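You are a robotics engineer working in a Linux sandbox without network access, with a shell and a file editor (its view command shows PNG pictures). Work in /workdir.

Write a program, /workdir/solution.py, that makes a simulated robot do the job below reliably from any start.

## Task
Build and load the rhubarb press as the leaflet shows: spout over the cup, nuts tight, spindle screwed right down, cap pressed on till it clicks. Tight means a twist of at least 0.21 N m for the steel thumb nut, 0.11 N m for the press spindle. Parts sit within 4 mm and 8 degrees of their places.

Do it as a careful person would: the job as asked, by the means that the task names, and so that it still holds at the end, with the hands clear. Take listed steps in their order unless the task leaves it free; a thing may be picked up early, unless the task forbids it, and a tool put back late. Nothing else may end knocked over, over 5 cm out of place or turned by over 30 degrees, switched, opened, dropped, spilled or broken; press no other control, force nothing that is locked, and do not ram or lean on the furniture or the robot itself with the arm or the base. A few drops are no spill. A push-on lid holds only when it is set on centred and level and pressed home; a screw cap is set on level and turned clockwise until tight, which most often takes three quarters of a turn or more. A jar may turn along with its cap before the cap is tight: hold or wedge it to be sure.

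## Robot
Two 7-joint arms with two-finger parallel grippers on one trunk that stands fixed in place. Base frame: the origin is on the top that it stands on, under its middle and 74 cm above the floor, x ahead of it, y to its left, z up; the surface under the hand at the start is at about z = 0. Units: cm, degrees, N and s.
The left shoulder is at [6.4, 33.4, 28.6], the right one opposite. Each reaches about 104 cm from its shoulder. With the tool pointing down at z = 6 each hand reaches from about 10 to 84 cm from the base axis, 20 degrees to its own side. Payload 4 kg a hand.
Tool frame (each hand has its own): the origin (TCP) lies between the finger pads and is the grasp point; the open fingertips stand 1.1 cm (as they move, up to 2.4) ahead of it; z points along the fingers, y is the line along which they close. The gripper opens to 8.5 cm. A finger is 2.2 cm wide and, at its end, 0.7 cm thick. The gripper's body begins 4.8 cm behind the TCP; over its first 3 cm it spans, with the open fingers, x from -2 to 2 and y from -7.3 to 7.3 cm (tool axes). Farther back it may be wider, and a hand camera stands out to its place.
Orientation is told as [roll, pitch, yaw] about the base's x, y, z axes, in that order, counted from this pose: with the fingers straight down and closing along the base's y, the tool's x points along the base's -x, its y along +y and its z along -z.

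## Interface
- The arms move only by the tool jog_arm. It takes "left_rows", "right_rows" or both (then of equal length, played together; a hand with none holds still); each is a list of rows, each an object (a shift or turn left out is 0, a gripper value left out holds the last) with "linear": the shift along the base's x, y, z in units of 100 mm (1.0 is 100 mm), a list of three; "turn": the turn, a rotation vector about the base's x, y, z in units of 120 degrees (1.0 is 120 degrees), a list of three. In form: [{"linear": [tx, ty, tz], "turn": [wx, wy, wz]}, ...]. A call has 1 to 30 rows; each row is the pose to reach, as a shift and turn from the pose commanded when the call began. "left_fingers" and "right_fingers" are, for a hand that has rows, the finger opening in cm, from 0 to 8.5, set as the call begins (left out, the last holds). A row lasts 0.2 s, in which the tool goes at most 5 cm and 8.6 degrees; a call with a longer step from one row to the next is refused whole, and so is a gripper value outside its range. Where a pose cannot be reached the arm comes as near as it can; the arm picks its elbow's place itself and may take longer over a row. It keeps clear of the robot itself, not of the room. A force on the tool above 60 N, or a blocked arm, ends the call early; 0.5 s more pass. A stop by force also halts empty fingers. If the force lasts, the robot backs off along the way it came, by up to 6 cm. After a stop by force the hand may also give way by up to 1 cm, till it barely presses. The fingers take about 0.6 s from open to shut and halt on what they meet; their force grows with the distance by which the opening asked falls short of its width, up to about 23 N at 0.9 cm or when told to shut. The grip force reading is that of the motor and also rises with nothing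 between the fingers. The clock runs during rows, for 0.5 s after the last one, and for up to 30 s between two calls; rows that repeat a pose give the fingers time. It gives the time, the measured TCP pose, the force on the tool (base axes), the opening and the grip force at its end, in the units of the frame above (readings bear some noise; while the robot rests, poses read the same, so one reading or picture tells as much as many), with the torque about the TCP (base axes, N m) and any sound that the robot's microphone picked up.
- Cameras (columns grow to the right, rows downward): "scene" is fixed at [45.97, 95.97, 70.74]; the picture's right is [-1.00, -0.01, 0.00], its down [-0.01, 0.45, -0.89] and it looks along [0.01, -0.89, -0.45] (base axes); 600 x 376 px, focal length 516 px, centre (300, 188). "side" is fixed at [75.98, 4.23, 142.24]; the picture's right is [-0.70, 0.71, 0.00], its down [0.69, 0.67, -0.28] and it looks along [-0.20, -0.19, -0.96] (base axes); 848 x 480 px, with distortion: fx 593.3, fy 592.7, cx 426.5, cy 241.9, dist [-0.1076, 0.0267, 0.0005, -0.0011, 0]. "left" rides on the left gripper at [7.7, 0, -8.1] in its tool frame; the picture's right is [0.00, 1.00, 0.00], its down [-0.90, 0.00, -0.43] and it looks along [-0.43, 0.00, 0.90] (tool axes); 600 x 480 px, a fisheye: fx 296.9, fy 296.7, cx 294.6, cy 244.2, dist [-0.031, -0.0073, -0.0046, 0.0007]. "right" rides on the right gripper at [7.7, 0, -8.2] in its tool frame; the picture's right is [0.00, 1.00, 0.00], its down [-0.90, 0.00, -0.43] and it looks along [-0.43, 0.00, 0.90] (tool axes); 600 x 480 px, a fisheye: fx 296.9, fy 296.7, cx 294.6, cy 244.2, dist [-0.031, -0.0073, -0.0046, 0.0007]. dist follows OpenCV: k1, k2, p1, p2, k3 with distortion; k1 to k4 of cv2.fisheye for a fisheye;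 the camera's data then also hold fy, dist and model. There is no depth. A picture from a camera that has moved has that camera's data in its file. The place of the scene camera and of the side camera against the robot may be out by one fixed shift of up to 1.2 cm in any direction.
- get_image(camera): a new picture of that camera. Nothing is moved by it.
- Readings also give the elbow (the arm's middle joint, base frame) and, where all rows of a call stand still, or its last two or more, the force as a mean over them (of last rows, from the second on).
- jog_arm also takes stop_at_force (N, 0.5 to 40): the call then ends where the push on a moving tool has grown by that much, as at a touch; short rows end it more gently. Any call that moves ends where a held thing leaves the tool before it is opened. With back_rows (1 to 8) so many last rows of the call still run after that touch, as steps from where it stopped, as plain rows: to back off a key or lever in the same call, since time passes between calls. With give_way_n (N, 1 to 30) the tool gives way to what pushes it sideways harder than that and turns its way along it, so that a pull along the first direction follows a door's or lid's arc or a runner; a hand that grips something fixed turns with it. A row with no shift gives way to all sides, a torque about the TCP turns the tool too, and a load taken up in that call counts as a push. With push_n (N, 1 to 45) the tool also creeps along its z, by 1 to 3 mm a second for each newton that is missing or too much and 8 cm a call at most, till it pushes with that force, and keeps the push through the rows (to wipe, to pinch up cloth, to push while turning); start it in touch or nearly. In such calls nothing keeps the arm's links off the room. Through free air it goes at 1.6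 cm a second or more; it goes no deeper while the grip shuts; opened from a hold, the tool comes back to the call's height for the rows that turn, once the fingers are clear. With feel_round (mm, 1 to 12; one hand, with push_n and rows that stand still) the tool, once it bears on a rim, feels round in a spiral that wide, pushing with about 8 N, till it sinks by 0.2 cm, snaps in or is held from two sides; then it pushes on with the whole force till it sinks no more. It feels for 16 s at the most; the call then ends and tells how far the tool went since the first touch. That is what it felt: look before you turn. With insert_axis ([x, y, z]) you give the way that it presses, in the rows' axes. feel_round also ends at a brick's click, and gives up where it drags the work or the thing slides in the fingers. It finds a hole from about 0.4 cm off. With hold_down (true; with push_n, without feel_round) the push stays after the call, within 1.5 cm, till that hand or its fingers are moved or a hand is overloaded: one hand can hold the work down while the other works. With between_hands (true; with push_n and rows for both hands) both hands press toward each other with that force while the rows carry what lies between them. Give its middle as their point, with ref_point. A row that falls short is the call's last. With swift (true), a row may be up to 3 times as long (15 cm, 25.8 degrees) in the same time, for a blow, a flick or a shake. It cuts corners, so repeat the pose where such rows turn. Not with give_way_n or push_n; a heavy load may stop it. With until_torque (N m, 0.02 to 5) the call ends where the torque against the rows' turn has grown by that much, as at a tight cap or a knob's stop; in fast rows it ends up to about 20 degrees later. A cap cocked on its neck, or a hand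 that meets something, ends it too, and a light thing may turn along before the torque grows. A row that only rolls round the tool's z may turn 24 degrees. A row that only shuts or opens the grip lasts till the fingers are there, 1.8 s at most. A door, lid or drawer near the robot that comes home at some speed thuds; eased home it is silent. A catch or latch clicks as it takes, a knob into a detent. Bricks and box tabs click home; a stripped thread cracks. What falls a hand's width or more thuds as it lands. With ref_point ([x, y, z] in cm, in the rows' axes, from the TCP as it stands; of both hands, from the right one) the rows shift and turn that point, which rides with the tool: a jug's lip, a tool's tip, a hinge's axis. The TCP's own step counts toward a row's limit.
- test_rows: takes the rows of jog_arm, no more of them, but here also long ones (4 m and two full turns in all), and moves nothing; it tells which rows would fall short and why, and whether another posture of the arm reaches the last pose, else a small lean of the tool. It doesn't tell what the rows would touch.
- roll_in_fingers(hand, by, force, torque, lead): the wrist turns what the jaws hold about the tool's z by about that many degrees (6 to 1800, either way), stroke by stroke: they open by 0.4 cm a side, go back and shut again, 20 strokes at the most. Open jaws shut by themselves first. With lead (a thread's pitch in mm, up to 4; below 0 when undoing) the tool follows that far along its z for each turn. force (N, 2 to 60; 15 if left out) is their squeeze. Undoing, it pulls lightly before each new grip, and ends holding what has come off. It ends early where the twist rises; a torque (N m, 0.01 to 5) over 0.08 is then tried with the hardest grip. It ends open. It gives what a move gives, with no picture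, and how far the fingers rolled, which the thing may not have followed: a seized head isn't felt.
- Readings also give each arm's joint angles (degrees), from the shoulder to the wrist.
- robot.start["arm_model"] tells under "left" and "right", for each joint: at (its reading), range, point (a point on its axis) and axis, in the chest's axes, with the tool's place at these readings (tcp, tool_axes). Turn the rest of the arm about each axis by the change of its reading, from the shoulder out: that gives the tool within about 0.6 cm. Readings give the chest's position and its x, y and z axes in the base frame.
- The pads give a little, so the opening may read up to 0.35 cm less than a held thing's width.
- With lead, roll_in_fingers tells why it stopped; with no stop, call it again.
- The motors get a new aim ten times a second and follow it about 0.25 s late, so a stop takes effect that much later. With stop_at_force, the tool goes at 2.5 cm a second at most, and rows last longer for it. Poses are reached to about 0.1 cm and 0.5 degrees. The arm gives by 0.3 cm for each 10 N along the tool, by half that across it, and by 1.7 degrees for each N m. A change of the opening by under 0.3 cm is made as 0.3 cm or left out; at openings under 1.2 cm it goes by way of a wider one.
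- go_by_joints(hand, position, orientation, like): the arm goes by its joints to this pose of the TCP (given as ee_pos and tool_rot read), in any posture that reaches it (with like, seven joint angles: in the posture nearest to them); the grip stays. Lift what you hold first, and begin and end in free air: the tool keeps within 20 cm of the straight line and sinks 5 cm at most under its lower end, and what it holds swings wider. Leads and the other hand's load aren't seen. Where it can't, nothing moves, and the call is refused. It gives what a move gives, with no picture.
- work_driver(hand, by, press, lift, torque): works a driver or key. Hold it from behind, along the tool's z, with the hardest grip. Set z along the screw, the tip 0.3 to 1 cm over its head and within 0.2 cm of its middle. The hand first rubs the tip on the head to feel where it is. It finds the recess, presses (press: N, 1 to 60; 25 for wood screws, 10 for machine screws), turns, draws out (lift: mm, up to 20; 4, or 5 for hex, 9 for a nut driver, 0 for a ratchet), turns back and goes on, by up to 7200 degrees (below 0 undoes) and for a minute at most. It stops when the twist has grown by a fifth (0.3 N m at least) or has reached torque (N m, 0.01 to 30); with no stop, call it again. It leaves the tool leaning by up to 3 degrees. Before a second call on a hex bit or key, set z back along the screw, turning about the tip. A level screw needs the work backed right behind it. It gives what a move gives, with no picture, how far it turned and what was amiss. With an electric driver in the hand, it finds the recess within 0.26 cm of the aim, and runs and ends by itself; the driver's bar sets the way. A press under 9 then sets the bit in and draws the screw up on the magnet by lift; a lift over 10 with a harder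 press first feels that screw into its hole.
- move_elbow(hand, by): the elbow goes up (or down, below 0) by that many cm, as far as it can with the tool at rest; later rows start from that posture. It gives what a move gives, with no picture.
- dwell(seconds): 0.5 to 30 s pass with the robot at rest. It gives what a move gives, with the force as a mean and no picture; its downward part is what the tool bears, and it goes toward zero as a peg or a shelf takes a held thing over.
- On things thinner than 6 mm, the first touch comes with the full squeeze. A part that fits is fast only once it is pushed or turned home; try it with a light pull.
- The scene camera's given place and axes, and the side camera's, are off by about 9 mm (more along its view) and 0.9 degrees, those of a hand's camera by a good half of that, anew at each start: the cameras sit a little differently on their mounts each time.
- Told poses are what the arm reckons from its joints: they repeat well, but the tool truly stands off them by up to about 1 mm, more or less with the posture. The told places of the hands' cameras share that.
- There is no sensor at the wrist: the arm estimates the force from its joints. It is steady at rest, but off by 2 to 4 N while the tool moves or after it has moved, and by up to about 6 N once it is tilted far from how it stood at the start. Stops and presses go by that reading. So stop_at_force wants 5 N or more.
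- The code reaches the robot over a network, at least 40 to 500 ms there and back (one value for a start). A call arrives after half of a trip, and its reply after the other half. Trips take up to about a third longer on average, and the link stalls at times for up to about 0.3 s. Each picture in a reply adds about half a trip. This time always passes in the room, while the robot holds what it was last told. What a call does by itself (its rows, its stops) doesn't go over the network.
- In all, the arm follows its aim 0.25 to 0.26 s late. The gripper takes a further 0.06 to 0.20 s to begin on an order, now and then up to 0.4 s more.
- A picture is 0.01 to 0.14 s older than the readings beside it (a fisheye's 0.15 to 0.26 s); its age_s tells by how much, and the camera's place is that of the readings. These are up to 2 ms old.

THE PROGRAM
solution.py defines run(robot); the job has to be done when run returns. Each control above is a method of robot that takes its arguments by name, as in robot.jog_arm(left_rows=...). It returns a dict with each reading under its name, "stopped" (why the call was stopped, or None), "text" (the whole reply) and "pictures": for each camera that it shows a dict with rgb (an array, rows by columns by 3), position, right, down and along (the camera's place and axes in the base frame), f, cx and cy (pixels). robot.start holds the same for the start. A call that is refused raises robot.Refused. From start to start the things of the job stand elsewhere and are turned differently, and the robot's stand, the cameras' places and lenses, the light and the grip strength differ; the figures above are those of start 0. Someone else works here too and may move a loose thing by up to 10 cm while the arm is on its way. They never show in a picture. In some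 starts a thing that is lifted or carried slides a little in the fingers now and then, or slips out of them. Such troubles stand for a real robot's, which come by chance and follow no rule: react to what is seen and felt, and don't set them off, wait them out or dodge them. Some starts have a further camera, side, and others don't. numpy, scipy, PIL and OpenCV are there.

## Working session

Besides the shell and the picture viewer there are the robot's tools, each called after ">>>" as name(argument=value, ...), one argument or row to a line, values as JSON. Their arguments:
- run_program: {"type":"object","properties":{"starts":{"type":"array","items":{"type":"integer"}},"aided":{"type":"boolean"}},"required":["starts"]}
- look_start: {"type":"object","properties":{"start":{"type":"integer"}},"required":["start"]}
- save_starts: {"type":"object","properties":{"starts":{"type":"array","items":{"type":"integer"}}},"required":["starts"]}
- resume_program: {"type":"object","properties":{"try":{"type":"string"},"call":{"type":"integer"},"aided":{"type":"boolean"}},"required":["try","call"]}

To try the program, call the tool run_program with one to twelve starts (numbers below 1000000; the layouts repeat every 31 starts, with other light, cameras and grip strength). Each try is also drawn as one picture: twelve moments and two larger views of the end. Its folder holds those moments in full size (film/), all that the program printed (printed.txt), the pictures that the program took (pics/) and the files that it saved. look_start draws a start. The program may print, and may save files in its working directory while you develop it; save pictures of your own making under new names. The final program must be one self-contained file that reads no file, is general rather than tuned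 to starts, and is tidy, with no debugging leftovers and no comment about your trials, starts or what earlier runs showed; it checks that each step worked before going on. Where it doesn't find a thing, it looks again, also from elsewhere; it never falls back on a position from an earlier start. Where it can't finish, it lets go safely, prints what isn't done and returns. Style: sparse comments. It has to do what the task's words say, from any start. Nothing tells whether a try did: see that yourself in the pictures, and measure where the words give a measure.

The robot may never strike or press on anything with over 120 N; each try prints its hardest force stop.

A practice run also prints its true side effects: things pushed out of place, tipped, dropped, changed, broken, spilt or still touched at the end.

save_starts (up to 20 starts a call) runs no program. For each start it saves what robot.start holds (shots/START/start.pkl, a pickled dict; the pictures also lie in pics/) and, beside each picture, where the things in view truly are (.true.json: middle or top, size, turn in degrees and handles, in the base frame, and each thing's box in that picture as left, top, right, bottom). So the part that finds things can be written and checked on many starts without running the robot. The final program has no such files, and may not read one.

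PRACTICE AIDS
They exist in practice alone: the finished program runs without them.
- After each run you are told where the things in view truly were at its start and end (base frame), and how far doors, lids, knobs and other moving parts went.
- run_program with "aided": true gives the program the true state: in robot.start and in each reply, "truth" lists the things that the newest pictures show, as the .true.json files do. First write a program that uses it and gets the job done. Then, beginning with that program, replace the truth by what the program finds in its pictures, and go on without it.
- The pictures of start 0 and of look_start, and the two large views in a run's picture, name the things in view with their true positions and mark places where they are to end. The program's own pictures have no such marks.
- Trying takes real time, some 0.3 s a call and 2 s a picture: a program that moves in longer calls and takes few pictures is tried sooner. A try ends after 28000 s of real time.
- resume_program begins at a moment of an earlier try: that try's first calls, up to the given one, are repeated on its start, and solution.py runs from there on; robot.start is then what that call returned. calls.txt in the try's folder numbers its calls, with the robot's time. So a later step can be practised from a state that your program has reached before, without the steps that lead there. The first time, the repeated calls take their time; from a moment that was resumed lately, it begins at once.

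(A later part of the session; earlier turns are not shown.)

```bash
cd /workdir; ls; wc -l src/*.py; cat src/l_job.py
```

```text
__pycache__
dev
pics
runs
shots
solution.py
src
src_035
start0
   103 src/a_geom.py
    83 src/b_arm.py
    85 src/c_view.py
   246 src/d_shapes.py
    72 src/e_fit.py
   268 src/f_find.py
   175 src/g_world.py
   169 src/h_hand.py
   105 src/i_plan.py
   170 src/j_eye.py
   326 src/k_move.py
   296 src/l_job.py
  2098 total
# ---------------------------------------------------------------- the press

def on_base(x, y, z, turns=ROUND, top=20.5, **options):
    return Place(flat(x, y, z), turns, rise=max(top - z - options.get("drop", 0), 4), **options)


# In the leaflet's order; nuts, spindle and cap are placed where their threads or snap begin.
PLACES = {
    "cup": on_base(0, CUP_Y, 1.0),
    "strainer": on_base(0, CUP_Y, 2.8, near=2.4, host="cup"),
    "pan": on_base(0, 0, BED_Z, [0], near=2.0),
    "basket": on_base(0, 0, FLOOR_Z, HOLDS["basket"].turns, near=3.0),
    "bag1": on_base(0, 0, FLOOR_Z, QUARTERS, drop=6.0),
    "disc": on_base(0, 0, FLOOR_Z + 1.8, drop=4.3),
    "bag2": on_base(0, 0, FLOOR_Z + 2.7, QUARTERS, drop=3.3),
    "plate": on_base(0, 0, FLOOR_Z + 4.5, near=2.2, host="basket"),
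    "beam": on_base(0, 0, SHOULDER_Z, [0, 180], near=3.3, plumb=32),
    "nut1": on_base(POST_X, 0, STUD_Z, near=1.0, plumb=0, roll=110),
    "nut2": on_base(-POST_X, 0, STUD_Z, near=1.0, plumb=0, roll=110),
    "spindle": on_base(0, 0, BEAM_Z - 3.1, top=21.5, near=4.0, host="beam", rings=2),
    "handle": on_base(0, 0, BEAM_Z + 1.4, QUARTERS, top=24.5, near=3.0, plumb=20, roll=30, host="beam", keyed=True),
    "cap": on_base(0, 0, BEAM_Z + 2.85, top=24.5, near=1.6, plumb=20, host="beam"),
}

# How far a part screws down, its lead in mm, the twist to give it, and the fingertips' height over its foot.
THREADS = {"nut": (0.75, 1.25, 0.3, 0.5), "spindle": (1.0, 1.75, 0.18, 4.4)}

TRIES = 18


class Job(Mover):
    """The steps of the leaflet."""

    def come_down(self, name, height, gap, roll=0):
        """Hovers upright over a built part; gives the tool pose that has the fingertips at a height over its foot."""
        world, hand = self.world, self.hand
        pose, rise = world.poses[name], max(24.5 - world.poses[name][2, 3] - height, 5)
        tools = np.array([tool_frame(pose[:3, 3] + UP * (height + tip_lead(gap)), yaw) for yaw in ROUND])
        balls = hand_balls(gap)
        room = np.min([world.clearance(carry(tools, balls[:, :3]) + UP * dz, balls[:, 3], [name]) for dz in range(0, 12, 2)], 0)
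        hand.fingers(gap)
        i = hand.visit([raised(tool, rise) for tool in tools], np.where(room > 0.05, 30 * np.maximum(1 - room, 0), np.inf), roll)
        if i is None:
            raise Trouble(f"the hand does not get over the {name}")
        relative = inv(world.poses["base"]) @ tools[i]
        tool = self.see_base(hand.look()) @ relative
        hand.shift(raised(tool, rise))
        return tool

    def inspect(self, name):
        """Whether a look from above finds a part on the press; notes where it lies."""
        hand, pose = self.hand, self.world.poses[name]
        ways = [(tool_frame((0, 0, 0), yaw, pitch), z) for yaw in ROUND for pitch in (0, 15) for z in (33, 37)]
        tools = [shifted(T, np.r_[pose[:2, 3], z] - (T @ hand.camera @ hand.mount)[:3, 3]) for T, z in ways]
        if hand.visit(tools, np.array([z for _, z in ways])) is None:
            raise Trouble(f"no view of the {name} is to be had")
        return self.seen_from_above(name, hand.look())

    def seen_from_above(self, name, view):
        self.see_base(view)
        world, kind, pose = self.world, kind_of(name), self.world.poses[name]

        def likeliest(starts):
            return max((fit_resting(world, name, start, [view], (5, 3, 2, 1.5)) for start in starts), key=lambda f: f[1].support)

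        offsets = np.linspace(-0.9, 0.9, 7)
        seen, fit = likeliest(shifted(pose, offset) for offset in spots(offsets, offsets, [0]))
        if len(LOOKS[kind][0]) > 1:
            seen, fit = likeliest(turned(seen, range(-12, 13, 3)))
        tone, patch = LOOKS[kind][1][0]
        share = 1 if kind == "spindle" else tone_share(world, [view], name, apply(seen, patch), tone)
        note("inspect", name, fit.support, share, (inv(world.poses["base"]) @ seen)[:2, 3], wrap(yaw_of(seen) - yaw_of(pose)), dev=(view, fit))
        if fit.support < 0.3 or share < 0.15:
            return False
        world.poses[name] = seen
        return True

    def place_of(self, name):
        """A part's place, given how the parts before it have come to lie."""
        place, back = copy.copy(PLACES[name]), inv(self.world.poses["base"])
        if place.host:
            place.rest = flat(*(back @ self.world.poses[place.host])[:2, 3], place.rest[2, 3])
        if place.keyed:
            place.turns = yaw_of(back @ self.world.poses["spindle"]) + np.array(QUARTERS)
        return place

    def misfit(self, name):
        """The shift and the turn that would put a part right."""
        pose, goals = self.world.poses[name], self.place_of(name).poses(self.world)
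        turn = min((wrap(yaw_of(goal) - yaw_of(pose)) for goal in goals), key=abs)
        return (self.world.poses["base"] @ PLACES[name].rest - pose)[:3, 3] * [1, 1, 0], turn if len(goals) <= 4 else 0.0

    def fits(self, name):
        shift, turn = self.misfit(name)
        return np.linalg.norm(shift) < 0.27 and abs(turn) < 5

    def nudge(self, name):
        """Drags what lies in the basket to its middle with the shut fingertips."""
        world, hand = self.world, self.hand
        (shift, turn), pose = self.misfit(name), world.poses[name]
        tool = self.come_down(name, SHAPES[kind_of(name)].cloud[:, 2].max(), 0.0, 30)
        if hand.slide(raised(tool, 0.5), stop_at_force=10):
            raise Trouble(f"the fingers met something on the way down to the {name}")
        hand.slide(raised(tool, -0.4), 0.1, stop_at_force=5)
        hand.slide(frame(hand.aim[:3, 3] + shift, rot("z", turn) @ hand.aim[:3, :3]), 0.1, push_n=6, insert_axis=[0, 0, -1])
        hand.slide(raised(hand.aim, RIM_Z + 9 - hand.aim[2, 3]))
        world.poses[name] = frame(pose[:3, 3] + shift, rot("z", turn) @ pose[:3, :3])

    def start_nut(self, place):
        """Turns the held nut onto its stud till a light pull no longer lifts it."""
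        hand, name = self.hand, self.hand.load
        pose = self.bring(place)
        if abs(self.lower(pose)) > 0.3:
            raise Trouble(f"the {name} does not meet its stud")
        hand.turn_about(pose[:3, 3], -80, 4)
        resting = hand.aim
        if not hand.slide(raised(resting, 0.8), 0.1, stop_at_force=7):
            raise Trouble(f"the thread of the {name} has not caught")
        hand.slide(resting, 0.1)
        self.release(raised(pose, -0.05), 5)

    def screw(self, name):
        """Screws a part down till it is tight, and a second try turns it no farther."""
        world, hand, kind = self.world, self.hand, kind_of(name)
        travel, lead, torque, tips = THREADS[kind]
        home = PLACES[name].rest[2, 3] - travel
        tool = self.come_down(name, tips, HOLDS[kind].parting, 110)
        if hand.slide(tool, stop_at_force=9):
            raise Trouble(f"the fingers met something on the way down to the {name}")
        for _ in range(10):
            stopped = hand.order("roll_in_fingers", hand=hand.side, by=720, lead=lead, torque=torque) or ""
            hand.aim, rolled = hand.pose, hand.reply["fingers rolled"]
            if "nothing" in stopped:
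                raise Trouble(f"the fingers find no {name} to turn")
            sunk = min(rolled / 3600 * lead, world.poses[name][2, 3] - home)
            world.poses[name], tool = raised(world.poses[name], -sunk), raised(tool, -sunk)
            note("rolled", rolled, stopped, world.poses[name][2, 3] - home, hand.pose[2, 3] - tool[2, 3], hand.joints[6])
            hand.slide(frame(tool[:3, 3], hand.aim[:3, :3]))
            if "torque asked" in stopped and rolled < 45:
                break
        else:
            raise Trouble(f"the {name} does not get tight")
        hand.slide(raised(hand.aim, HOVER))
        if self.measure(name)[2, 3] > home + 0.25:
            raise Trouble(f"the {name} is not right down")

    def measure(self, name):
        """The pose of a part on top of the press, from close views that slant in from three sides."""
        hand, views, yaws = self.hand, [], []
        top = apply(self.world.poses[name], UP * SHAPES[kind_of(name)].cloud[:, 2].max()) - UP
        hand.fingers(8.5)
        for _ in range(3):
            ways = [(yaw, pitch, far) for yaw in ROUND for pitch in (-10, 0) for far in (15, 18) if all(abs(wrap(yaw - y)) >= 60 for y in yaws)]
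            i = hand.visit([hand.looking(top, *way) for way in ways], np.array([pitch + 4 * far for _, pitch, far in ways]))
            if i is not None:
                yaws.append(ways[i][0])
                views.append(hand.look())
        if len(views) < 2:
            raise Trouble(f"no close views of the {name} are to be had")
        return self.seen_close(name, views)

    def seen_close(self, name, views):
        world, fits = self.world, []
        pose, shape = world.poses[name], SHAPES["square" if name == "spindle" else kind_of(name)]
        for dz, turn in itertools.product((-0.4, 0, 0.4, 0.8), range(0, 90, 15) if name == "spindle" else [0]):
            start = pose @ flat(0, 0, dz, turn)
            sights = [Sight(view, shape, lambda x, view=view, i=i, start=start: inv(view.pose) @ shifted(start @ twist(x), x[6 + 3 * i:9 + 3 * i]),
                            functools.partial(world.hidden, skip=[name])) for i, view in enumerate(views)]
            fit = Fit(sights, [0.2, 0.2, 0.5, 0, 0, 0.15 * (name in ("spindle", "handle"))] + [0.04] * 3 * len(views), (6, 4, 3, 2, 1.5))
            fits.append((fit.support, start @ twist(fit.x), fit))
        support, seen, fit = max(fits, key=lambda f: f[0])
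        note("measure", name, support, (inv(world.poses["base"]) @ seen)[:3, 3], yaw_of(inv(world.poses["base"]) @ seen), dev=(views[0], fit))
        if support < 0.3:
            self.give_up_for_lost(name)
        world.poses[name] = seen
        return seen

    def press_cap(self, place):
        """Sets the held cap on the pin and pushes till it clicks."""
        hand = self.hand
        pose = self.bring(place)
        hand.sounds = ""
        self.settle(pose, place)
        for force in (16, 22, 32):
            hand.press(force)
            if "snap" in hand.sounds or "click" in hand.sounds:
                return self.release(raised(pose, -0.15), 5)
        raise Trouble("the cap does not click")

    def put_on(self, name):
        hand, place = self.hand, self.place_of(name)
        if hand.load is None and name not in self.world.poses:
            self.search(name, self.world.poses["base"])
        if hand.load is None or hand.chances <= 0:
            self.fetch(name, place)
        {"nut": self.start_nut, "cap": self.press_cap}.get(kind_of(name), self.set_down)(place)
        self.world.built.append(name)

    def give_up_for_lost(self, name):
        self.world.built.remove(name)
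        self.astray[name] = self.world.poses.pop(name)
        raise Trouble(f"the {name} is not on the press")

    def finish(self, name):
        """Does what is left to do for a part that is on the press, and checks it."""
        world, kind = self.world, kind_of(name)
        if kind in THREADS:
            return self.screw(name)
        if kind in ("handle", "cap"):
            if self.measure(name)[2, 3] > PLACES[name].rest[2, 3] + 0.25 or not self.fits(name):
                world.built.remove(name)
                raise Trouble(f"the {name} does not sit right")
            return
        for nudges_left in range(3, -1, -1):
            if not self.inspect(name):
                self.give_up_for_lost(name)
            if self.fits(name):
                return
            if not PLACES[name].drop:
                world.built.remove(name)
                raise Trouble(f"the {name} does not sit right")
            if nudges_left:
                self.nudge(name)
        print(f"the {name} lies a little off the basket's middle")

    def back_off(self):
        """Gets the hand clear after some trouble; shutting fingers may have caught an edge of what they lost."""
        hand = self.hand
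        if hand.holding():
            hand.chances -= 1
        elif hand.load is not None:
            self.astray[hand.load], hand.load = hand.pose @ hand.seat, None
            hand.fingers(hand.gap + 0.8)
        if hand.aim[2, 3] < 27:
            hand.slide(raised(hand.aim, 4), 0.5, stop_at_force=12)

    def search(self, name, last, views=()):
        """A part that was last near its place is looked for there first; tells whether it lies there."""
        world = self.world
        place = world.poses["base"] @ PLACES[name].rest if name in PLACES else None
        if place is not None and apart(last, place) < 5 and last[2, 3] > place[2, 3] - 1.5:
            world.poses[name] = flat(*place[:3, 3], yaw_of(last))
            if self.inspect(name):
                return True
            del world.poses[name]
        super().search(name, last, views)
        return False

    def recover(self):
        """Looks for whatever has gone astray."""
        self.back_off()
        for name, pose in sorted(self.astray.items(), key=lambda item: item[0] != "base"):
            if self.search(name, pose):
                self.world.built.append(name)
            del self.astray[name]

    def fit(self, name):
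        """One step of the leaflet, tried anew where it goes wrong."""
        for self.setbacks in range(TRIES):
            try:
                if self.setbacks:
                    self.recover()
                if name not in self.world.built:
                    self.put_on(name)
                elif kind_of(name) in THREADS:
                    self.measure(name)
                return self.finish(name)
            except (Trouble, self.robot.Refused) as trouble:
                print(f"{name}: {trouble}")
                note("TROUBLE", name, trouble)
        raise Trouble(f"the {name} could not be fitted")

    def withdraw(self):
        """Puts down whatever is still held and takes the hand away."""
        hand = self.hand
        self.back_off()
        if hand.holding():
            self.put_aside()
        hand.load = None
        hand.park()


def run(robot):
    job, left = Job(robot), list(PLACES)
    try:
        job.survey()
        while left:
            job.fit(left[0])
            left.pop(0)
    except (Trouble, robot.Refused) as trouble:
        print(trouble)
    try:
        job.withdraw()
    except (Trouble, robot.Refused) as trouble:
        print(trouble)
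    print("not done: " + ", ".join(left) if left else "the press is built and loaded")
```

```bash
cd /workdir; cat src/k_move.py
```

```text
# ---------------------------------------------------------------- taking and setting down

class Place:
    """Where a thing is to rest, on the base or on the bench, and how it is to be brought there.

    It is carried in at rise and aimed from near, let go from drop, and gripped with a pitch of
    plumb at the most; the wrist is to have room to roll. It goes on or into its host, keyed to
    it or not, and the way in is sought in so many rings."""

    def __init__(self, rest, turns, on_base=True, drop=0.0, rise=HOVER, near=1.5, plumb=90, roll=0, host=None, keyed=False, rings=1):
        self.rest, self.turns, self.on_base = rest, turns, on_base
        self.drop, self.rise, self.near, self.plumb, self.roll = drop, rise, near, plumb, roll
        self.host, self.keyed, self.rings = host, keyed, rings

    def poses(self, world):
        """Poses to let go at."""
        pose = raised(world.poses["base"] @ self.rest if self.on_base else self.rest, self.drop)
        return np.array([frame(pose[:3, 3], rot("z", turn) @ pose[:3, :3]) for turn in self.turns])


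def tumbled(name, pose):
    """Whether a thing has to be set upright before it is fitted."""
    return name != "spindle" and lean_of(pose) > 30


def next_tilt(kind, tilt):
    """The tilt that a fallen thing is given next on its way to upright."""
    return max(tilt - 100, *(lower for lower in TILTS[kind] if lower < tilt))


class Mover(Scout):
    """Picks things up and brings them to their places."""

    def __init__(self, robot):
        super().__init__(robot)
        self.setbacks, self.random = 0, np.random.default_rng(0)

    def varied(self, cost):
        """Costs, the more shuffled the more often a step has gone wrong."""
        return cost + 12 * max(self.setbacks - 1, 0) * self.random.random(cost.shape)

    def rate(self, hand, name, hold, poses, place):
        """Grips for a thing, and for each of its poses and each grip a posture and the cost of going on to a place."""
        if tumbled(name, poses[0]) or tumbled(name, place.rest):
            choice = righting_grips(hold, lean_of(poses[0]), lean_of(place.rest))
        else:
            choice = lying_grips(hold) if on_its_side(poses[0]) else standing_grips(kind_of(name), hold, place.plumb)
        grips, prices = map(np.array, zip(*choice))
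        q, cost = rate_grips(hand, name, poses, grips, HOVER, (hold.width, hold.wide))
        if np.isfinite(cost).any():
            cost += rate_grips(hand, name, place.poses(self.world), grips, place.rise, (hold.width, hold.parting))[1].min(0)
        return grips, q, cost + prices

    def rate_places(self, place):
        """For each way in which the load may lie at a place, a posture over it and its cost."""
        hand = self.hand
        rated = rate_grips(hand, hand.load, place.poses(self.world), inv(hand.seat)[None], place.rise, (hand.hold.width, hand.hold.parting), 0.35)
        return [v[:, 0] for v in rated]

    def plan(self, name, hold, place):
        """The best way to take a thing that lets it be set at a place, as (cost, posture, its pose, grip), or None."""
        hand, pose = self.hand, self.world.poses[name]
        poses = turned(pose, [0] if on_its_side(pose) else hold.turns)
        grips, q, cost = self.rate(hand, name, hold, poses, place)
        cost = self.varied(cost + 0.08 * np.abs(q - hand.joints).max(2))
        best = zip(*np.unravel_index(np.argsort(cost, axis=None), cost.shape))
        return next(hand.reachable([(cost[i, j], q[i, j], poses[i], grips[j]) for i, j in best if np.isfinite(cost[i, j])], hold.wide), None)

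    def take(self, name, hold, way, chances=0):
        """Grips a thing and lifts it, for so many tries at fitting it."""
        world, hand = self.world, self.hand
        _, q, world.poses[name], grip = way
        hand.fingers(hold.wide)
        if not hand.travel(q, raised(world.poses[name] @ grip, HOVER)):
            raise Trouble(f"no way leads to the {name}")
        self.review(name, hand.look())
        tool = world.poses[name] @ grip
        hand.shift(raised(tool, HOVER))
        if hand.slide(tool, stop_at_force=9):
            raise Trouble(f"the fingers met something on the way down to the {name}")
        hand.fingers(0)
        note("gripped", name, hand.gap, hand.force)
        if not hold.width - min(0.6 * hold.width, 0.4) < hand.gap < hold.width + 0.6:
            hand.fingers(hold.wide)
            raise Trouble(f"the fingers got no proper hold of the {name}")
        hand.load, hand.hold, hand.held, hand.chances = name, hold, hand.gap, chances
        hand.seat = inv(hand.pose) @ world.poses.pop(name)
        self.see_load(hand.look(), resting=True)
        above = hand.aim[2, 3] + HOVER
        if kind_of(name) in TILTS:
            self.leave_edge()
        hand.slide(raised(hand.aim, above - hand.aim[2, 3]))

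    def leave_edge(self):
        """Draws a load that could roll off the bench away from the edge, as far as there is room, while it is still low."""
        world, hand = self.world, self.hand
        balls, low, here = hand.balls(), raised(hand.aim, 1.5), middle_of(hand.load, hand.aim @ hand.seat)
        shifts = np.vstack([ring(r, 0, 18) for r in (4, 7, 10, 13)])
        gains = np.minimum(depth_within(world.edges, here + shifts), 18) - depth_within(world.edges, here) - 0.2 * np.linalg.norm(shifts, axis=1)
        for shift in shifts[np.argsort(-gains)[:np.sum(gains > 2)]]:
            path = np.array([shifted(low, t * shift) for t in np.linspace(0, 1, 14)] + [shifted(low, shift + UP * dz) for dz in (2, 4, 6)])
            room = world.clearance(carry(path, balls[:, :3]), balls[:, 3], sunk=9)
            if room.min() > np.clip(room[0] - 0.1, 0.3, 1.5) and room[13:].min() > 3:
                q, reached = hand.arm.refine(np.tile(hand.joints, (len(path), 1)), path)
                if reached.all() and hand.arm.slack(q).min() > 0.6 and link_clearance(hand.arm, world, q, balls).min() > 1.5:
                    note("inland", hand.load, depth_within(world.edges, here), depth_within(world.edges, here + shift))
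                    hand.jog(path[:14])
                    return

    def review(self, name, view):
        """Makes sure that a thing, and those around it, still stand where they were."""
        world = self.world
        before = dict(world.poses)
        around = [other for other, pose in before.items() if other not in (name, "leaflet", *world.built) and apart(pose, view.tool) < 16]
        doubtful = [] if self.check(name, [view], 0.4) else [name]
        doubtful += [other for other in around if self.check(other, [view], 0.3) is False]
        aim, moved = self.hand.aim, False
        self.doubts.update(doubtful)
        for other in doubtful:
            self.search(other, before[other], [view])
            if apart(world.poses[other], before[other]) > 0.8:
                self.doubts[other], moved = 0, True
        if moved or name in doubtful or self.hand.aim is not aim:
            raise Trouble("not where they were: " + ", ".join(doubtful))

    def see_load(self, view, resting=False):
        """Whether the held thing is seen, and so how it sits in the fingers; once lifted, it may have slid down in them."""
        hand, seat = self.hand, self.hand.seat
        eye, hidden = inv(view.pose) @ view.tool, functools.partial(self.world.hidden, skip=[hand.load])
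        fall = frame(UP * (tip_lead(view.gap) - 0.7), rot("y", math.degrees(math.atan2(-view.tool[2, 0], -view.tool[2, 2]))))

        def fit(spread, guess=None):
            sight = Sight(view, SHAPES[kind_of(hand.load)], lambda x: eye @ fall @ twist(x) @ inv(fall) @ seat, hidden)
            return Fit([sight], spread, (5, 3, 2, 1.5), guess)

        def likeliest(spread, across, down, pivots):
            fits = [fit(spread, [x, 0, z, 0, pivot, 0]) for x in across for z in down for pivot in pivots]
            return max(fits, key=lambda f: f.support - 0.04 * np.linalg.norm(f.x[:3]) - 0.2 * abs(f.x[4]))

        if resting:
            best = likeliest([0.2, 0.1, 0.03, 0.003, 0.003, 0.02 * (len(LOOKS[kind_of(hand.load)][0]) > 1)], (0, -0.15, 0.15, -0.3, 0.3), [0], [0])
            note("seat", hand.load, best.support, best.x, dev=(view, best))
        else:
            overlap = tip_lead(view.gap) - apply(seat, SHAPES[kind_of(hand.load)].cloud)[:, 2].min()
            best = likeliest([0.02, 0.05, 0.3, 0.004, 0.005, 0.004], [0], np.arange(-0.5, np.clip(overlap, 1, 3), 0.25), [0])
            free = likeliest([0.3, 0.05, 0.3, 0.01, 0.05, 0.01], (0, -0.3, 0.3), (best.x[2],), (0, -0.12, 0.12, -0.27, 0.27))
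            note("load", hand.load, best.support, best.x[2], free.support, free.support > 1.3 * best.support and free.x, dev=(view, best))
            best = free if free.support > 1.3 * best.support else best
        if best.support > 0.25:
            hand.seat = fall @ twist(best.x) @ inv(fall) @ seat
        return best.support > 0.25

    def see_base(self, view):
        """Pose of the base as this very posture of the arm reckons it."""
        world = self.world
        pose = world.poses["base"]
        sight = Sight(view, SHAPES["base"], lambda x: inv(view.pose) @ pose @ twist(x), functools.partial(world.hidden, skip=["base"]))
        fit = Fit([sight], [0.5, 0.5, 0.03, 0.0005, 0.0005, 0.05], (8, 5, 3, 2, 1.5))
        note("anchor", fit.support, sight.share, fit.x, dev=(view, fit))
        if sight.share < 0.12:
            return pose
        if fit.support < 0.4:
            self.astray["base"] = pose
            raise Trouble("the base is not where it was")
        seen = pose @ twist(fit.x)
        world.put("base", flat(*seen[:2, 3], 0, yaw_of(seen)))
        return seen

    def bring(self, place):
        """Holds the load just over its place; gives the pose that it is to be let go at."""
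        world, hand, name = self.world, self.hand, self.hand.load
        poses, grip = place.poses(world), inv(hand.seat)
        q, cost = self.rate_places(place)
        cost = self.varied(cost + 0.08 * np.abs(q - hand.joints).max(1) + hand.arm.cramped(q, place.roll))
        i = next((i for i in np.argsort(cost)[:8] if np.isfinite(cost[i]) and hand.travel(q[i], raised(poses[i] @ grip, place.rise))), None)
        if i is None:
            raise Trouble(f"no way leads to the {name}'s place")
        if not place.on_base:
            self.see_load(hand.look())
            return poses[i]
        relative = inv(world.poses["base"]) @ poses[i]

        def sighted():
            view = hand.look()
            if not self.see_load(view):
                raise Trouble(f"the {name} is not seen in the fingers")
            return view

        pose = self.see_base(sighted()) @ relative
        over = raised(pose @ inv(hand.seat), place.near)
        hand.shift(raised(over, hand.aim[2, 3] - over[2, 3]))
        if over[2, 3] < hand.aim[2, 3] - 4 and hand.slide(raised(over, 3)) or hand.slide(over, stop_at_force=10):
            raise Trouble(f"the {name} met something on its way down")
        sighted()
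        hand.shift(raised(pose @ inv(hand.seat), place.near))
        return pose

    def height(self, pose):
        return (self.hand.pose @ self.hand.seat)[2, 3] - pose[2, 3]

    def lower(self, pose):
        """Lowers the load till it bears on something; tells how high over the pose it then is."""
        hand, above = self.hand, self.height(pose)
        if above <= 0.8 or not hand.slide(raised(hand.aim, 0.6 - above), 0.25, stop_at_force=8):
            hand.slide(raised(hand.aim, -min(above, 0.6) - 0.45), 0.1, stop_at_force=5)
        note("lowered", self.height(pose), hand.force)
        return self.height(pose)

    def settle(self, pose, place):
        """Brings the load home from just over its place; where it stands up, taps round about."""
        hand, over = self.hand, self.hand.aim
        for offset in np.vstack([ring(0.2 * k, 0, max(6 * k, 1)) for k in range(place.rings + 1)]):
            if offset.any():
                hand.slide(raised(hand.aim, over[2, 3] - hand.aim[2, 3]), 0.5)
                hand.shift(shifted(over, offset))
            if self.lower(pose) < 0.4:
                return
            hand.press(8)
            for wiggle in (6, -12) if place.keyed else ():
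                if self.height(pose) > 0.4:
                    hand.turn_about(pose[:3, 3], wiggle, 5)
            if self.lower(pose) < 0.4:
                return
        raise Trouble(f"the {hand.load} stands {self.height(pose):.1f} cm too high")

    def release(self, pose, rise=HOVER):
        """Lets the load go, to rest at a pose, and draws back."""
        hand, name = self.hand, self.hand.load
        hand.load = None
        hand.fingers(hand.hold.parting)
        self.world.poses[name] = pose
        hand.slide(raised(hand.aim, rise))

    def set_down(self, place):
        hand = self.hand
        pose = self.bring(place)
        if place.drop:  # the fingers don't fit into the basket: they stop just over its rim
            tips = apply(hand.aim, finger_shape(round(hand.gap, 2)).cloud)[:, 2].min()
            if hand.slide(raised(hand.aim, RIM_Z + 0.25 - tips), 0.25, stop_at_force=6):
                raise Trouble(f"the {hand.load} met the basket")
        elif place.on_base:
            self.settle(pose, place)
            if hand.load == "spindle" and not (self.see_load(hand.look()) and lean_of(hand.pose @ hand.seat) < 12):
                raise Trouble("the spindle has turned in the fingers")
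        else:
            self.lower(pose)
        self.release(raised(pose, -place.drop))

    def free_spots(self, name, near):
        """Free spots of the bench within easy reach, the best first."""
        world, reach = self.world, SHAPES[kind_of(name)].reach
        spots = world.free[:, :3]
        room = np.minimum(world.free[:, 3], world.clearance(spots[:, None] + 0.7 * UP, np.zeros(1), sunk=99, most=16))
        cost = 4 * np.maximum(reach + 5 - room, 0) + 0.05 * distances(spots, [near])[:, 0] + 0.5 * np.maximum(25 - spots[:, 0], 0)
        for hand in (self.main, self.hand):
            cost += np.maximum(np.abs(distances(spots, [hand.arm.shoulder])[:, 0] - 48) - 12, 0)
        cost = np.where(room < reach + 1, np.inf, self.varied(4 * cost))
        while np.isfinite(cost.min(initial=np.inf)):
            spot = spots[cost.argmin()]
            cost[distances(spots, [spot])[:, 0] < 8] = np.inf
            yield spot

    def stages(self, name, place=None):
        """Places on the bench, from which the main hand can take a thing on to a place if one is given.

        A fallen thing is to lie there one tilt nearer to upright, or failing that as it does now."""
        world, kind = self.world, kind_of(name)
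        at = self.hand.pose @ self.hand.seat if self.hand.load else world.poses[name]
        tilts = [min(TILTS.get(kind, [0]), key=lambda tilt: abs(tilt - lean_of(at)))]
        if tumbled(name, at) and not self.hand.load:
            tilts.insert(0, next_tilt(kind, tilts[0]))
        for tilt in tilts:
            rest = LYING if kind == "spindle" else resting(kind, tilt)
            for spot in itertools.islice(self.free_spots(name, at[:3, 3]), 8):
                stage = Place(flat(*spot) @ rest, ROUND, on_base=False)
                if place is not None:
                    goal = Place(flat(*spot) @ resting(kind, next_tilt(kind, tilt)), ROUND, on_base=False) if tumbled(name, rest) else place
                    onward = self.rate(self.main, name, HOLDS[kind], stage.poses(world), goal)[2].min(1)
                    stage.turns = np.array(ROUND)[onward < min(onward.min() + 20, 200)]
                if len(stage.turns):
                    yield stage

    def put_aside(self, onward=None):
        """Sets the load down on a free place of the bench."""
        name = self.hand.load
        for stage in self.stages(name, onward):
            if np.isfinite(self.rate_places(stage)[1]).any():
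                return self.set_down(stage)
        raise Trouble(f"there is no room to put the {name} down")

    def restage(self, hand, name, onward=None):
        """Whether a hand could move a thing to a free place of the bench."""
        world = self.world
        self.use(hand)
        if not hand.calibrated and not self.calibrate(self.look_round(world.poses["base"][:3, 3], 3)):
            raise Trouble(f"the {hand.side} camera does not see the base")
        holds = [HOLDS[kind_of(name)], *(SPARE_HOLDS if name == "spindle" and on_its_side(world.poses[name]) else ())]
        for stage in self.stages(name, onward):
            hold, way = min(((hold, self.plan(name, hold, stage)) for hold in holds), key=lambda pair: pair[1][0] if pair[1] else np.inf)
            if way:
                note("stage", hand.side, name, hold.height, stage.rest[:2, 3], way[0], lean_of(way[2] @ way[3] @ frame(axes=DOWN)))
                self.take(name, hold, way)
                self.set_down(stage)
                return True
        return False

    def fetch(self, name, place):
        """Gets a thing into the main hand so that it can go to its place, by way of the bench if need be."""
        world, hold = self.world, HOLDS[kind_of(name)]
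        held = self.hand.load
        if held is not None:
            self.put_aside(place if held == name else None)
            self.search(held, world.poses[held])
        hands = sorted(self.hands, key=lambda hand: hand is not self.main)
        for _ in range(5):
            self.use(self.main)
            way = None if tumbled(name, world.poses[name]) else self.plan(name, hold, place)
            note("ways", name, way and (round(way[0]), round(lean_of(way[2] @ way[3] @ frame(axes=DOWN)))))
            if way:
                return self.take(name, hold, way, 2)
            loose = [other for other in world.poses if kind_of(other) in HOLDS and other not in (name, *world.built)]
            gaps = {other: distances(footprint(name, world.poses[name])[:, 0], apply(world.poses[other], SHAPES[kind_of(other)].cloud)).min() for other in loose}
            moves = [(name, place)] + [(other, None) for other in sorted(loose, key=gaps.get) if gaps[other] < 8]
            if not any(self.restage(hand, *move) for move in moves for hand in hands):
                break
        raise Trouble(f"no hand can get hold of the {name}")
```

```bash
cd /workdir; cat src/h_hand.py src/i_plan.py
```

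```text
# ---------------------------------------------------------------- one arm at work

class Trouble(Exception):
    """A step did not go as it should."""


class Hand:
    """One arm with its gripper, its camera and what it holds."""

    def __init__(self, robot, side, world, readings):
        self.robot, self.side, self.world, self.reply = robot, side, world, readings
        self.arm = Arm(robot.start, side)
        self.aim = self.pose
        self.camera = inv(self.pose) @ View(robot.start["pictures"][side]).told
        self.mount, self.calibrated = np.eye(4), False
        self.load, self.hold, self.seat, self.held, self.chances = None, None, None, None, 0
        self.sounds = ""
        world.fixtures.append(Shape([tube(5.0, 0, 33, 0.0, *self.arm.shoulder[:2])]))

    def reading(self, name):
        return np.array(self.reply[f"{self.side}_{name}"])

    pose = property(lambda self: reading_frame(self.reply, self.side))
    joints = property(lambda self: self.reading("joint angles"))
    gap = property(lambda self: float(self.reading("finger_gap")))
    force = property(lambda self: self.reading("contact_force"))

    def order(self, control, **arguments):
        self.reply.update(getattr(self.robot, control)(**arguments))
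        self.sounds += "".join(line for line in self.reply["text"].splitlines() if line.startswith("heard"))
        if self.load is not None and not self.holding():
            self.aim = self.pose
            raise Trouble(f"the {self.load} slipped out of the fingers")
        return self.reply["stopped"]

    def holding(self):
        return self.load is not None and self.gap > self.held - min(0.6 * self.held, 0.7)

    def jog(self, poses, fingers=None, **options):
        rows = [{"linear": list((T[:3, 3] - self.aim[:3, 3]) / 10), "turn": list(turn_between(self.aim, T) / 120)} for T in poses]
        if fingers is not None:
            options[self.side + "_fingers"] = float(np.clip(fingers, 0, 8.5))
        stopped = self.order("jog_arm", **{self.side + "_rows": rows}, **options)
        strayed = np.linalg.norm(self.pose[:3, 3] - poses[-1][:3, 3]) > 0.5
        self.aim = self.pose if stopped or strayed or "push_n" in options or "give_way_n" in options else poses[-1]
        return stopped

    def slide(self, goal, step=2.5, **options):
        """Goes straight to a pose; tells why it stopped short, if it did."""
        start = self.aim
        n = max(1, math.ceil(max(np.linalg.norm(goal[:3, 3] - start[:3, 3]) / step, np.linalg.norm(turn_between(start, goal)) / 6)))
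        poses = [between(start, goal, (i + 1) / n) for i in range(n)]
        for first in range(0, n, 30):
            stopped = self.jog(poses[first:first + 30], **options)
            if stopped:
                return stopped
        return None

    def fingers(self, gap):
        self.jog([self.aim] * 3, gap)

    def press(self, force, **options):
        """Pushes straight down."""
        return self.jog([self.aim] * 5, push_n=force, insert_axis=[0, 0, -1], **options)

    def turn_about(self, point, degrees, force):
        """Turns anticlockwise about the upright through a point, pushing down the while."""
        n = math.ceil(abs(degrees) / 6)
        rows = [{"turn": [0, 0, degrees * (i + 1) / n / 120]} for i in range(n)]
        self.order("jog_arm", **{self.side + "_rows": rows}, ref_point=[*(point - self.aim[:3, 3])[:2], 0], push_n=force, insert_axis=[0, 0, -1])
        self.aim = self.pose

    def swing(self, q, goal=None):
        """Goes by the joints to a posture, in pieces that keep the tool near their chords."""
        way = np.linspace(self.joints, q, 25)
        poses = self.arm.chain(way)[0]
        if goal is not None:
            poses[-1] = goal
        done = 0
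        while done < 24:
            for end in range(24, done, -1):
                p = poses[done:end + 1, :3, 3]
                bow = np.linalg.norm(p - np.linspace(p[0], p[-1], len(p)), axis=1).max()
                if bow < 14 and p[:, 2].min() > min(p[0, 2], p[-1, 2]) - 3:
                    break
            angles = Rotation.from_matrix(poses[end, :3, :3] @ DOWN).as_euler("xyz", degrees=True)
            stopped = self.order("go_by_joints", hand=self.side, position=list(poses[end, :3, 3]), orientation=list(angles), like=list(way[end]))
            self.aim, done = self.pose if stopped else poses[end], end
            if stopped:
                raise Trouble("stopped on the way: " + stopped)

    def balls(self, gap=None):
        balls = hand_balls(self.gap if gap is None else gap)
        if self.load is None:
            return balls
        cloud = apply(self.seat, SHAPES[kind_of(self.load)].cloud)
        return np.vstack([balls, np.c_[cloud, np.zeros(len(cloud))]])

    def travel(self, q, goal=None):
        """Takes a clear way to a posture; tells whether there was one."""
        for refusals in range(3):
            path = next(itertools.islice(plan_path(self.arm, self.world, self.balls(), self.joints, q), refusals * 3, None), None)
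            if path is None:
                break
            with contextlib.suppress(self.robot.Refused):
                for via in path:
                    self.swing(via, goal if via is q else None)
                return True
        return False

    def reachable(self, ways, gap, most=12):
        """Those of some (cost, posture, ...) that a clear way leads to; like postures are tried only once."""
        tried = []
        for way in ways:
            if len(tried) < most and all(np.abs(way[1] - q).max() > 8 for q in tried):
                tried.append(way[1])
                if next(plan_path(self.arm, self.world, self.balls(gap), self.joints, way[1]), None):
                    yield way

    def shift(self, goal):
        """A short move that ends more exactly than a jog does."""
        q, reached = (v[0] for v in self.arm.refine([self.joints], goal[None]))
        with contextlib.suppress(self.robot.Refused):
            if reached and self.arm.slack(q) > 0.2 and np.abs(q - self.joints).max() < 20:
                return self.swing(q, goal)
        self.slide(goal)

    def postures(self, poses, balls, give=0.0):
        """A posture for each pose, and what it costs; the cost is infinite where there is none."""
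        q, cost = np.zeros((len(poses), 7)), np.full(len(poses), np.inf)
        for swivel in (0, 30, -30, 60, -60):
            left = np.flatnonzero(np.isinf(cost))
            if len(left):
                q[left], slack = self.arm.solve(poses[left], swivel)
                good = (slack > 0.6 - give / 2) & (link_clearance(self.arm, self.world, q[left], balls) > 1.2 - give)
                cost[left[good]] = abs(swivel) / 2 + 20 * np.maximum(1.2 - slack[good], 0)
        return q, cost

    def visit(self, poses, costs=0.0, roll=0):
        """Goes to the handiest of these poses that it can; gives its index, or None."""
        poses, balls = np.array(poses), self.balls()
        q, cost = self.postures(poses, balls)
        cost += costs + 0.2 * np.abs(q - self.joints).max(1) + self.arm.cramped(q, roll)
        cost[self.world.clearance(carry(poses, balls[:, :3]), balls[:, 3]) < 1.5] = np.inf
        for i in np.argsort(cost)[:5]:
            if np.isfinite(cost[i]) and self.travel(q[i], poses[i]):
                return i
        return None

    def looking(self, at, yaw, pitch, distance):
        T = tool_frame((0, 0, 0), yaw, pitch)
        eye = T @ self.camera @ self.mount
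        return shifted(T, at - distance * eye[:3, 2] - eye[:3, 3])

    def look(self):
        picture = self.robot.get_image(camera=self.side)["pictures"][self.side]
        return View(picture, self.mount, self.pose, round(self.gap, 2), {self.load: self.pose @ self.seat} if self.load else {})

    def park(self):
        """Folds the arm up over its own shoulder."""
        self.slide(raised(self.aim, np.clip(44 - self.aim[2, 3], 0, 10)))
        q = self.joints
        if not self.travel(np.array([q[0], -8, 0, 40, 0, 110, q[6]])):
            raise Trouble(f"the {self.side} arm finds no way to fold up")
        joints = [*self.arm.chain(self.joints)[1][0, 1::2], self.pose[:3, 3]]
        points = np.vstack([np.linspace(a, b, 5) for a, b in zip(joints, joints[1:])])
        self.world.parked[self.side] = Shape([Solid(frame(p), (6, 6, 6), 0.0) for p in points])


# ---------------------------------------------------------------- choosing grips

ROUND, QUARTERS = range(0, 360, 15), range(0, 360, 90)
PITCHES = (0, 10, -10, 20, -20, 32, -32, 45, -45, 58)
HOVER = 7.0


class Hold:
    """A way to hold a thing: the grip's height and radius from its axis, the least height of the
    fingertips, the width there and the opening to come in with; turns leave the thing the same."""

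    def __init__(self, height, lowest, width, wide, turns=ROUND, radius=0.0):
        self.height, self.lowest, self.width, self.wide, self.turns, self.radius = height, lowest, width, wide, turns, radius
        self.parting = min(width + 0.9, 8.5)


HOLDS = {
    "cup": Hold(2.3, 1.0, 5.4, 7.2),
    "strainer": Hold(2.25, 1.2, 5.7, 7.4),
    "pan": Hold(1.4, 0.5, 0.3, 2.4, [0], radius=5.35),
    "basket": Hold(5.2, 4.0, 0.65, 2.4, np.arange(16) * 22.5, radius=4.02),
    "bag": Hold(0.95, 0.15, 5.4, 7.4, QUARTERS),
    "disc": Hold(0.55, 0.1, 5.8, 7.4),
    "plate": Hold(2.0, 1.25, 2.8, 4.4),
    "beam": Hold(1.0, 0.15, 3.4, 5.0, [0, 180]),
    "nut": Hold(1.05, 0.15, 2.85, 4.5),
    "spindle": Hold(4.8, 4.3, 3.0, 4.5),
    "handle": Hold(0.7, 0.12, 2.2, 3.8, [0, 180]),
    "cap": Hold(0.9, 0.25, 2.2, 3.8),
}

# A lying spindle whose collar is hemmed in can be moved by its square, by its thread or end to end.
SPARE_HOLDS = [Hold(6.8, 0.5, 0.96, 2.3), Hold(2.4, 0.12, 1.2, 2.4), Hold(0.8, 0.12, 1.2, 2.4), Hold(3.85, 0.1, 7.7, 8.5)]


def lying_grips(hold):
    """Tool poses in the lying spindle's frame, and what they cost; the camera is best placed behind the pin."""
    if hold.width > 7:
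        return [(tool_frame((0, 0, hold.height), 0, -90) @ flat(0, 0, 0.35 - tip_lead(hold.width), roll), 50) for roll in (90, -90)]
    grips, height = [], apply(LYING, UP * hold.height)[2]
    for yaw, sign in ((0, -1), (180, 1)):
        for pitch in range(66 if hold in SPARE_HOLDS else 24, 106, 6):
            depth = min(deepest(height - hold.lowest, pitch - lean_of(LYING)), 0.8) if hold in SPARE_HOLDS else 0.8
            if depth > 0.25:
                tool = tool_frame((0, 0, hold.height), yaw, sign * pitch) @ flat(0, 0, depth - tip_lead(hold.width))
                grips.append((tool, 0.8 * abs(pitch - 42) + 25 * (yaw == 0)))
    return grips


def righting_grips(hold, tilt, goal):
    """Tool poses in a round thing's frame that reach it both at its tilt and at another, and what they cost."""
    grips, wall = [], UP * np.linspace(hold.height - 0.45, hold.height + 0.45, 10)[:, None]
    for lean, yaw, aside, depth in itertools.product(range(-180, 181, 10), (0, 180), (-0.6, 0, 0.6), (0.3, 0.6, 0.9)):
        slant = max(abs(lean + tilt), abs(lean + goal))
        tool = frame(UP * hold.height, rot("y", lean)) @ tool_frame((0, 0, 0), yaw) @ flat(aside, 0, depth - tip_lead(hold.width))
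        x, _, z = apply(inv(tool), wall).T
        covered = np.mean((np.abs(x) < 0.9) & (z < tip_lead(hold.width) - 0.15))
        if slant < 76 and covered > 0.55:
            grips.append((tool, 0.5 * slant + 60 * (1 - covered) + 5 * abs(aside) - 10 * depth))
    return grips


def deepest(room, pitch):
    """How far the fingertips may reach past a grip that has so much room under it."""
    return (room - 0.8 * abs(math.sin(math.radians(pitch)))) / math.cos(math.radians(pitch))


def standing_grips(kind, hold, plumb):
    """Tool poses in a thing's frame, and what they cost."""
    grips = []
    for pitch in PITCHES:
        depth = min(deepest(hold.height - hold.lowest, pitch), 0.42 if kind == "bag" else 1.6)  # a bag let go from a deep grip tumbles
        if depth > 0.1 and abs(pitch) <= plumb:
            for around in range(-135, 136, 15) if kind == "pan" else [90] if kind == "basket" else [0]:
                for yaw in (0, 180) if hold.radius else [0]:
                    tool = tool_frame((0, hold.radius, hold.height), yaw, pitch) @ flat(0, 0, depth - tip_lead(hold.width))
                    grips.append((flat(0, 0, 0, around) @ tool, 0.8 * abs(pitch)))
    return grips


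def rate_grips(hand, name, poses, grips, rise, gaps, give=0.0):
    """For each pose of a thing and each grip: the posture with the hand raised over it, and a cost; give eases the margins."""
    world, kind = hand.world, kind_of(name)
    tools = (poses[:, None] @ grips[None]).reshape(-1, 4, 4)
    balls = np.vstack([hand_balls(gap) for gap in gaps])
    body = balls[balls[:, 3] > 0.5]
    own = np.array([(SHAPES[kind].distance(apply(grip, body[:, :3])) - body[:, 3]).min() for grip in grips])
    points = carry(tools, balls[:, :3])
    room = np.where(((points[..., 2] - balls[:, 3]).min(1) > -give) & np.tile(own > 0.2 - 2 * give, len(poses)), 2.0, -1.0)
    for dz in np.linspace(0, rise, 3 + int(rise / 1.6)):
        left = room > 0.1 - give
        room[left] = np.minimum(room[left], world.clearance(points[left] + UP * dz, balls[:, 3], [name], sunk=9, most=2))
    q, cost = np.zeros((len(tools), 7)), np.full(len(tools), np.inf)
    left = np.flatnonzero(room > 0.1 - give)
    if len(left):
        low, price = hand.postures(tools[left], balls, give)
        lifted = tools[left]
        lifted[:, 2, 3] += rise
        q[left], reached = hand.arm.refine(low, lifted)
        cost[left] = np.where(reached & (hand.arm.slack(q[left]) > 0.4 - give / 2), price + 60 * np.maximum(1 - room[left], 0) ** 2, np.inf)
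    return q.reshape(len(poses), len(grips), 7), cost.reshape(len(poses), len(grips))


def turned(pose, turns):
    return np.array([pose @ flat(0, 0, 0, turn) for turn in turns])
```

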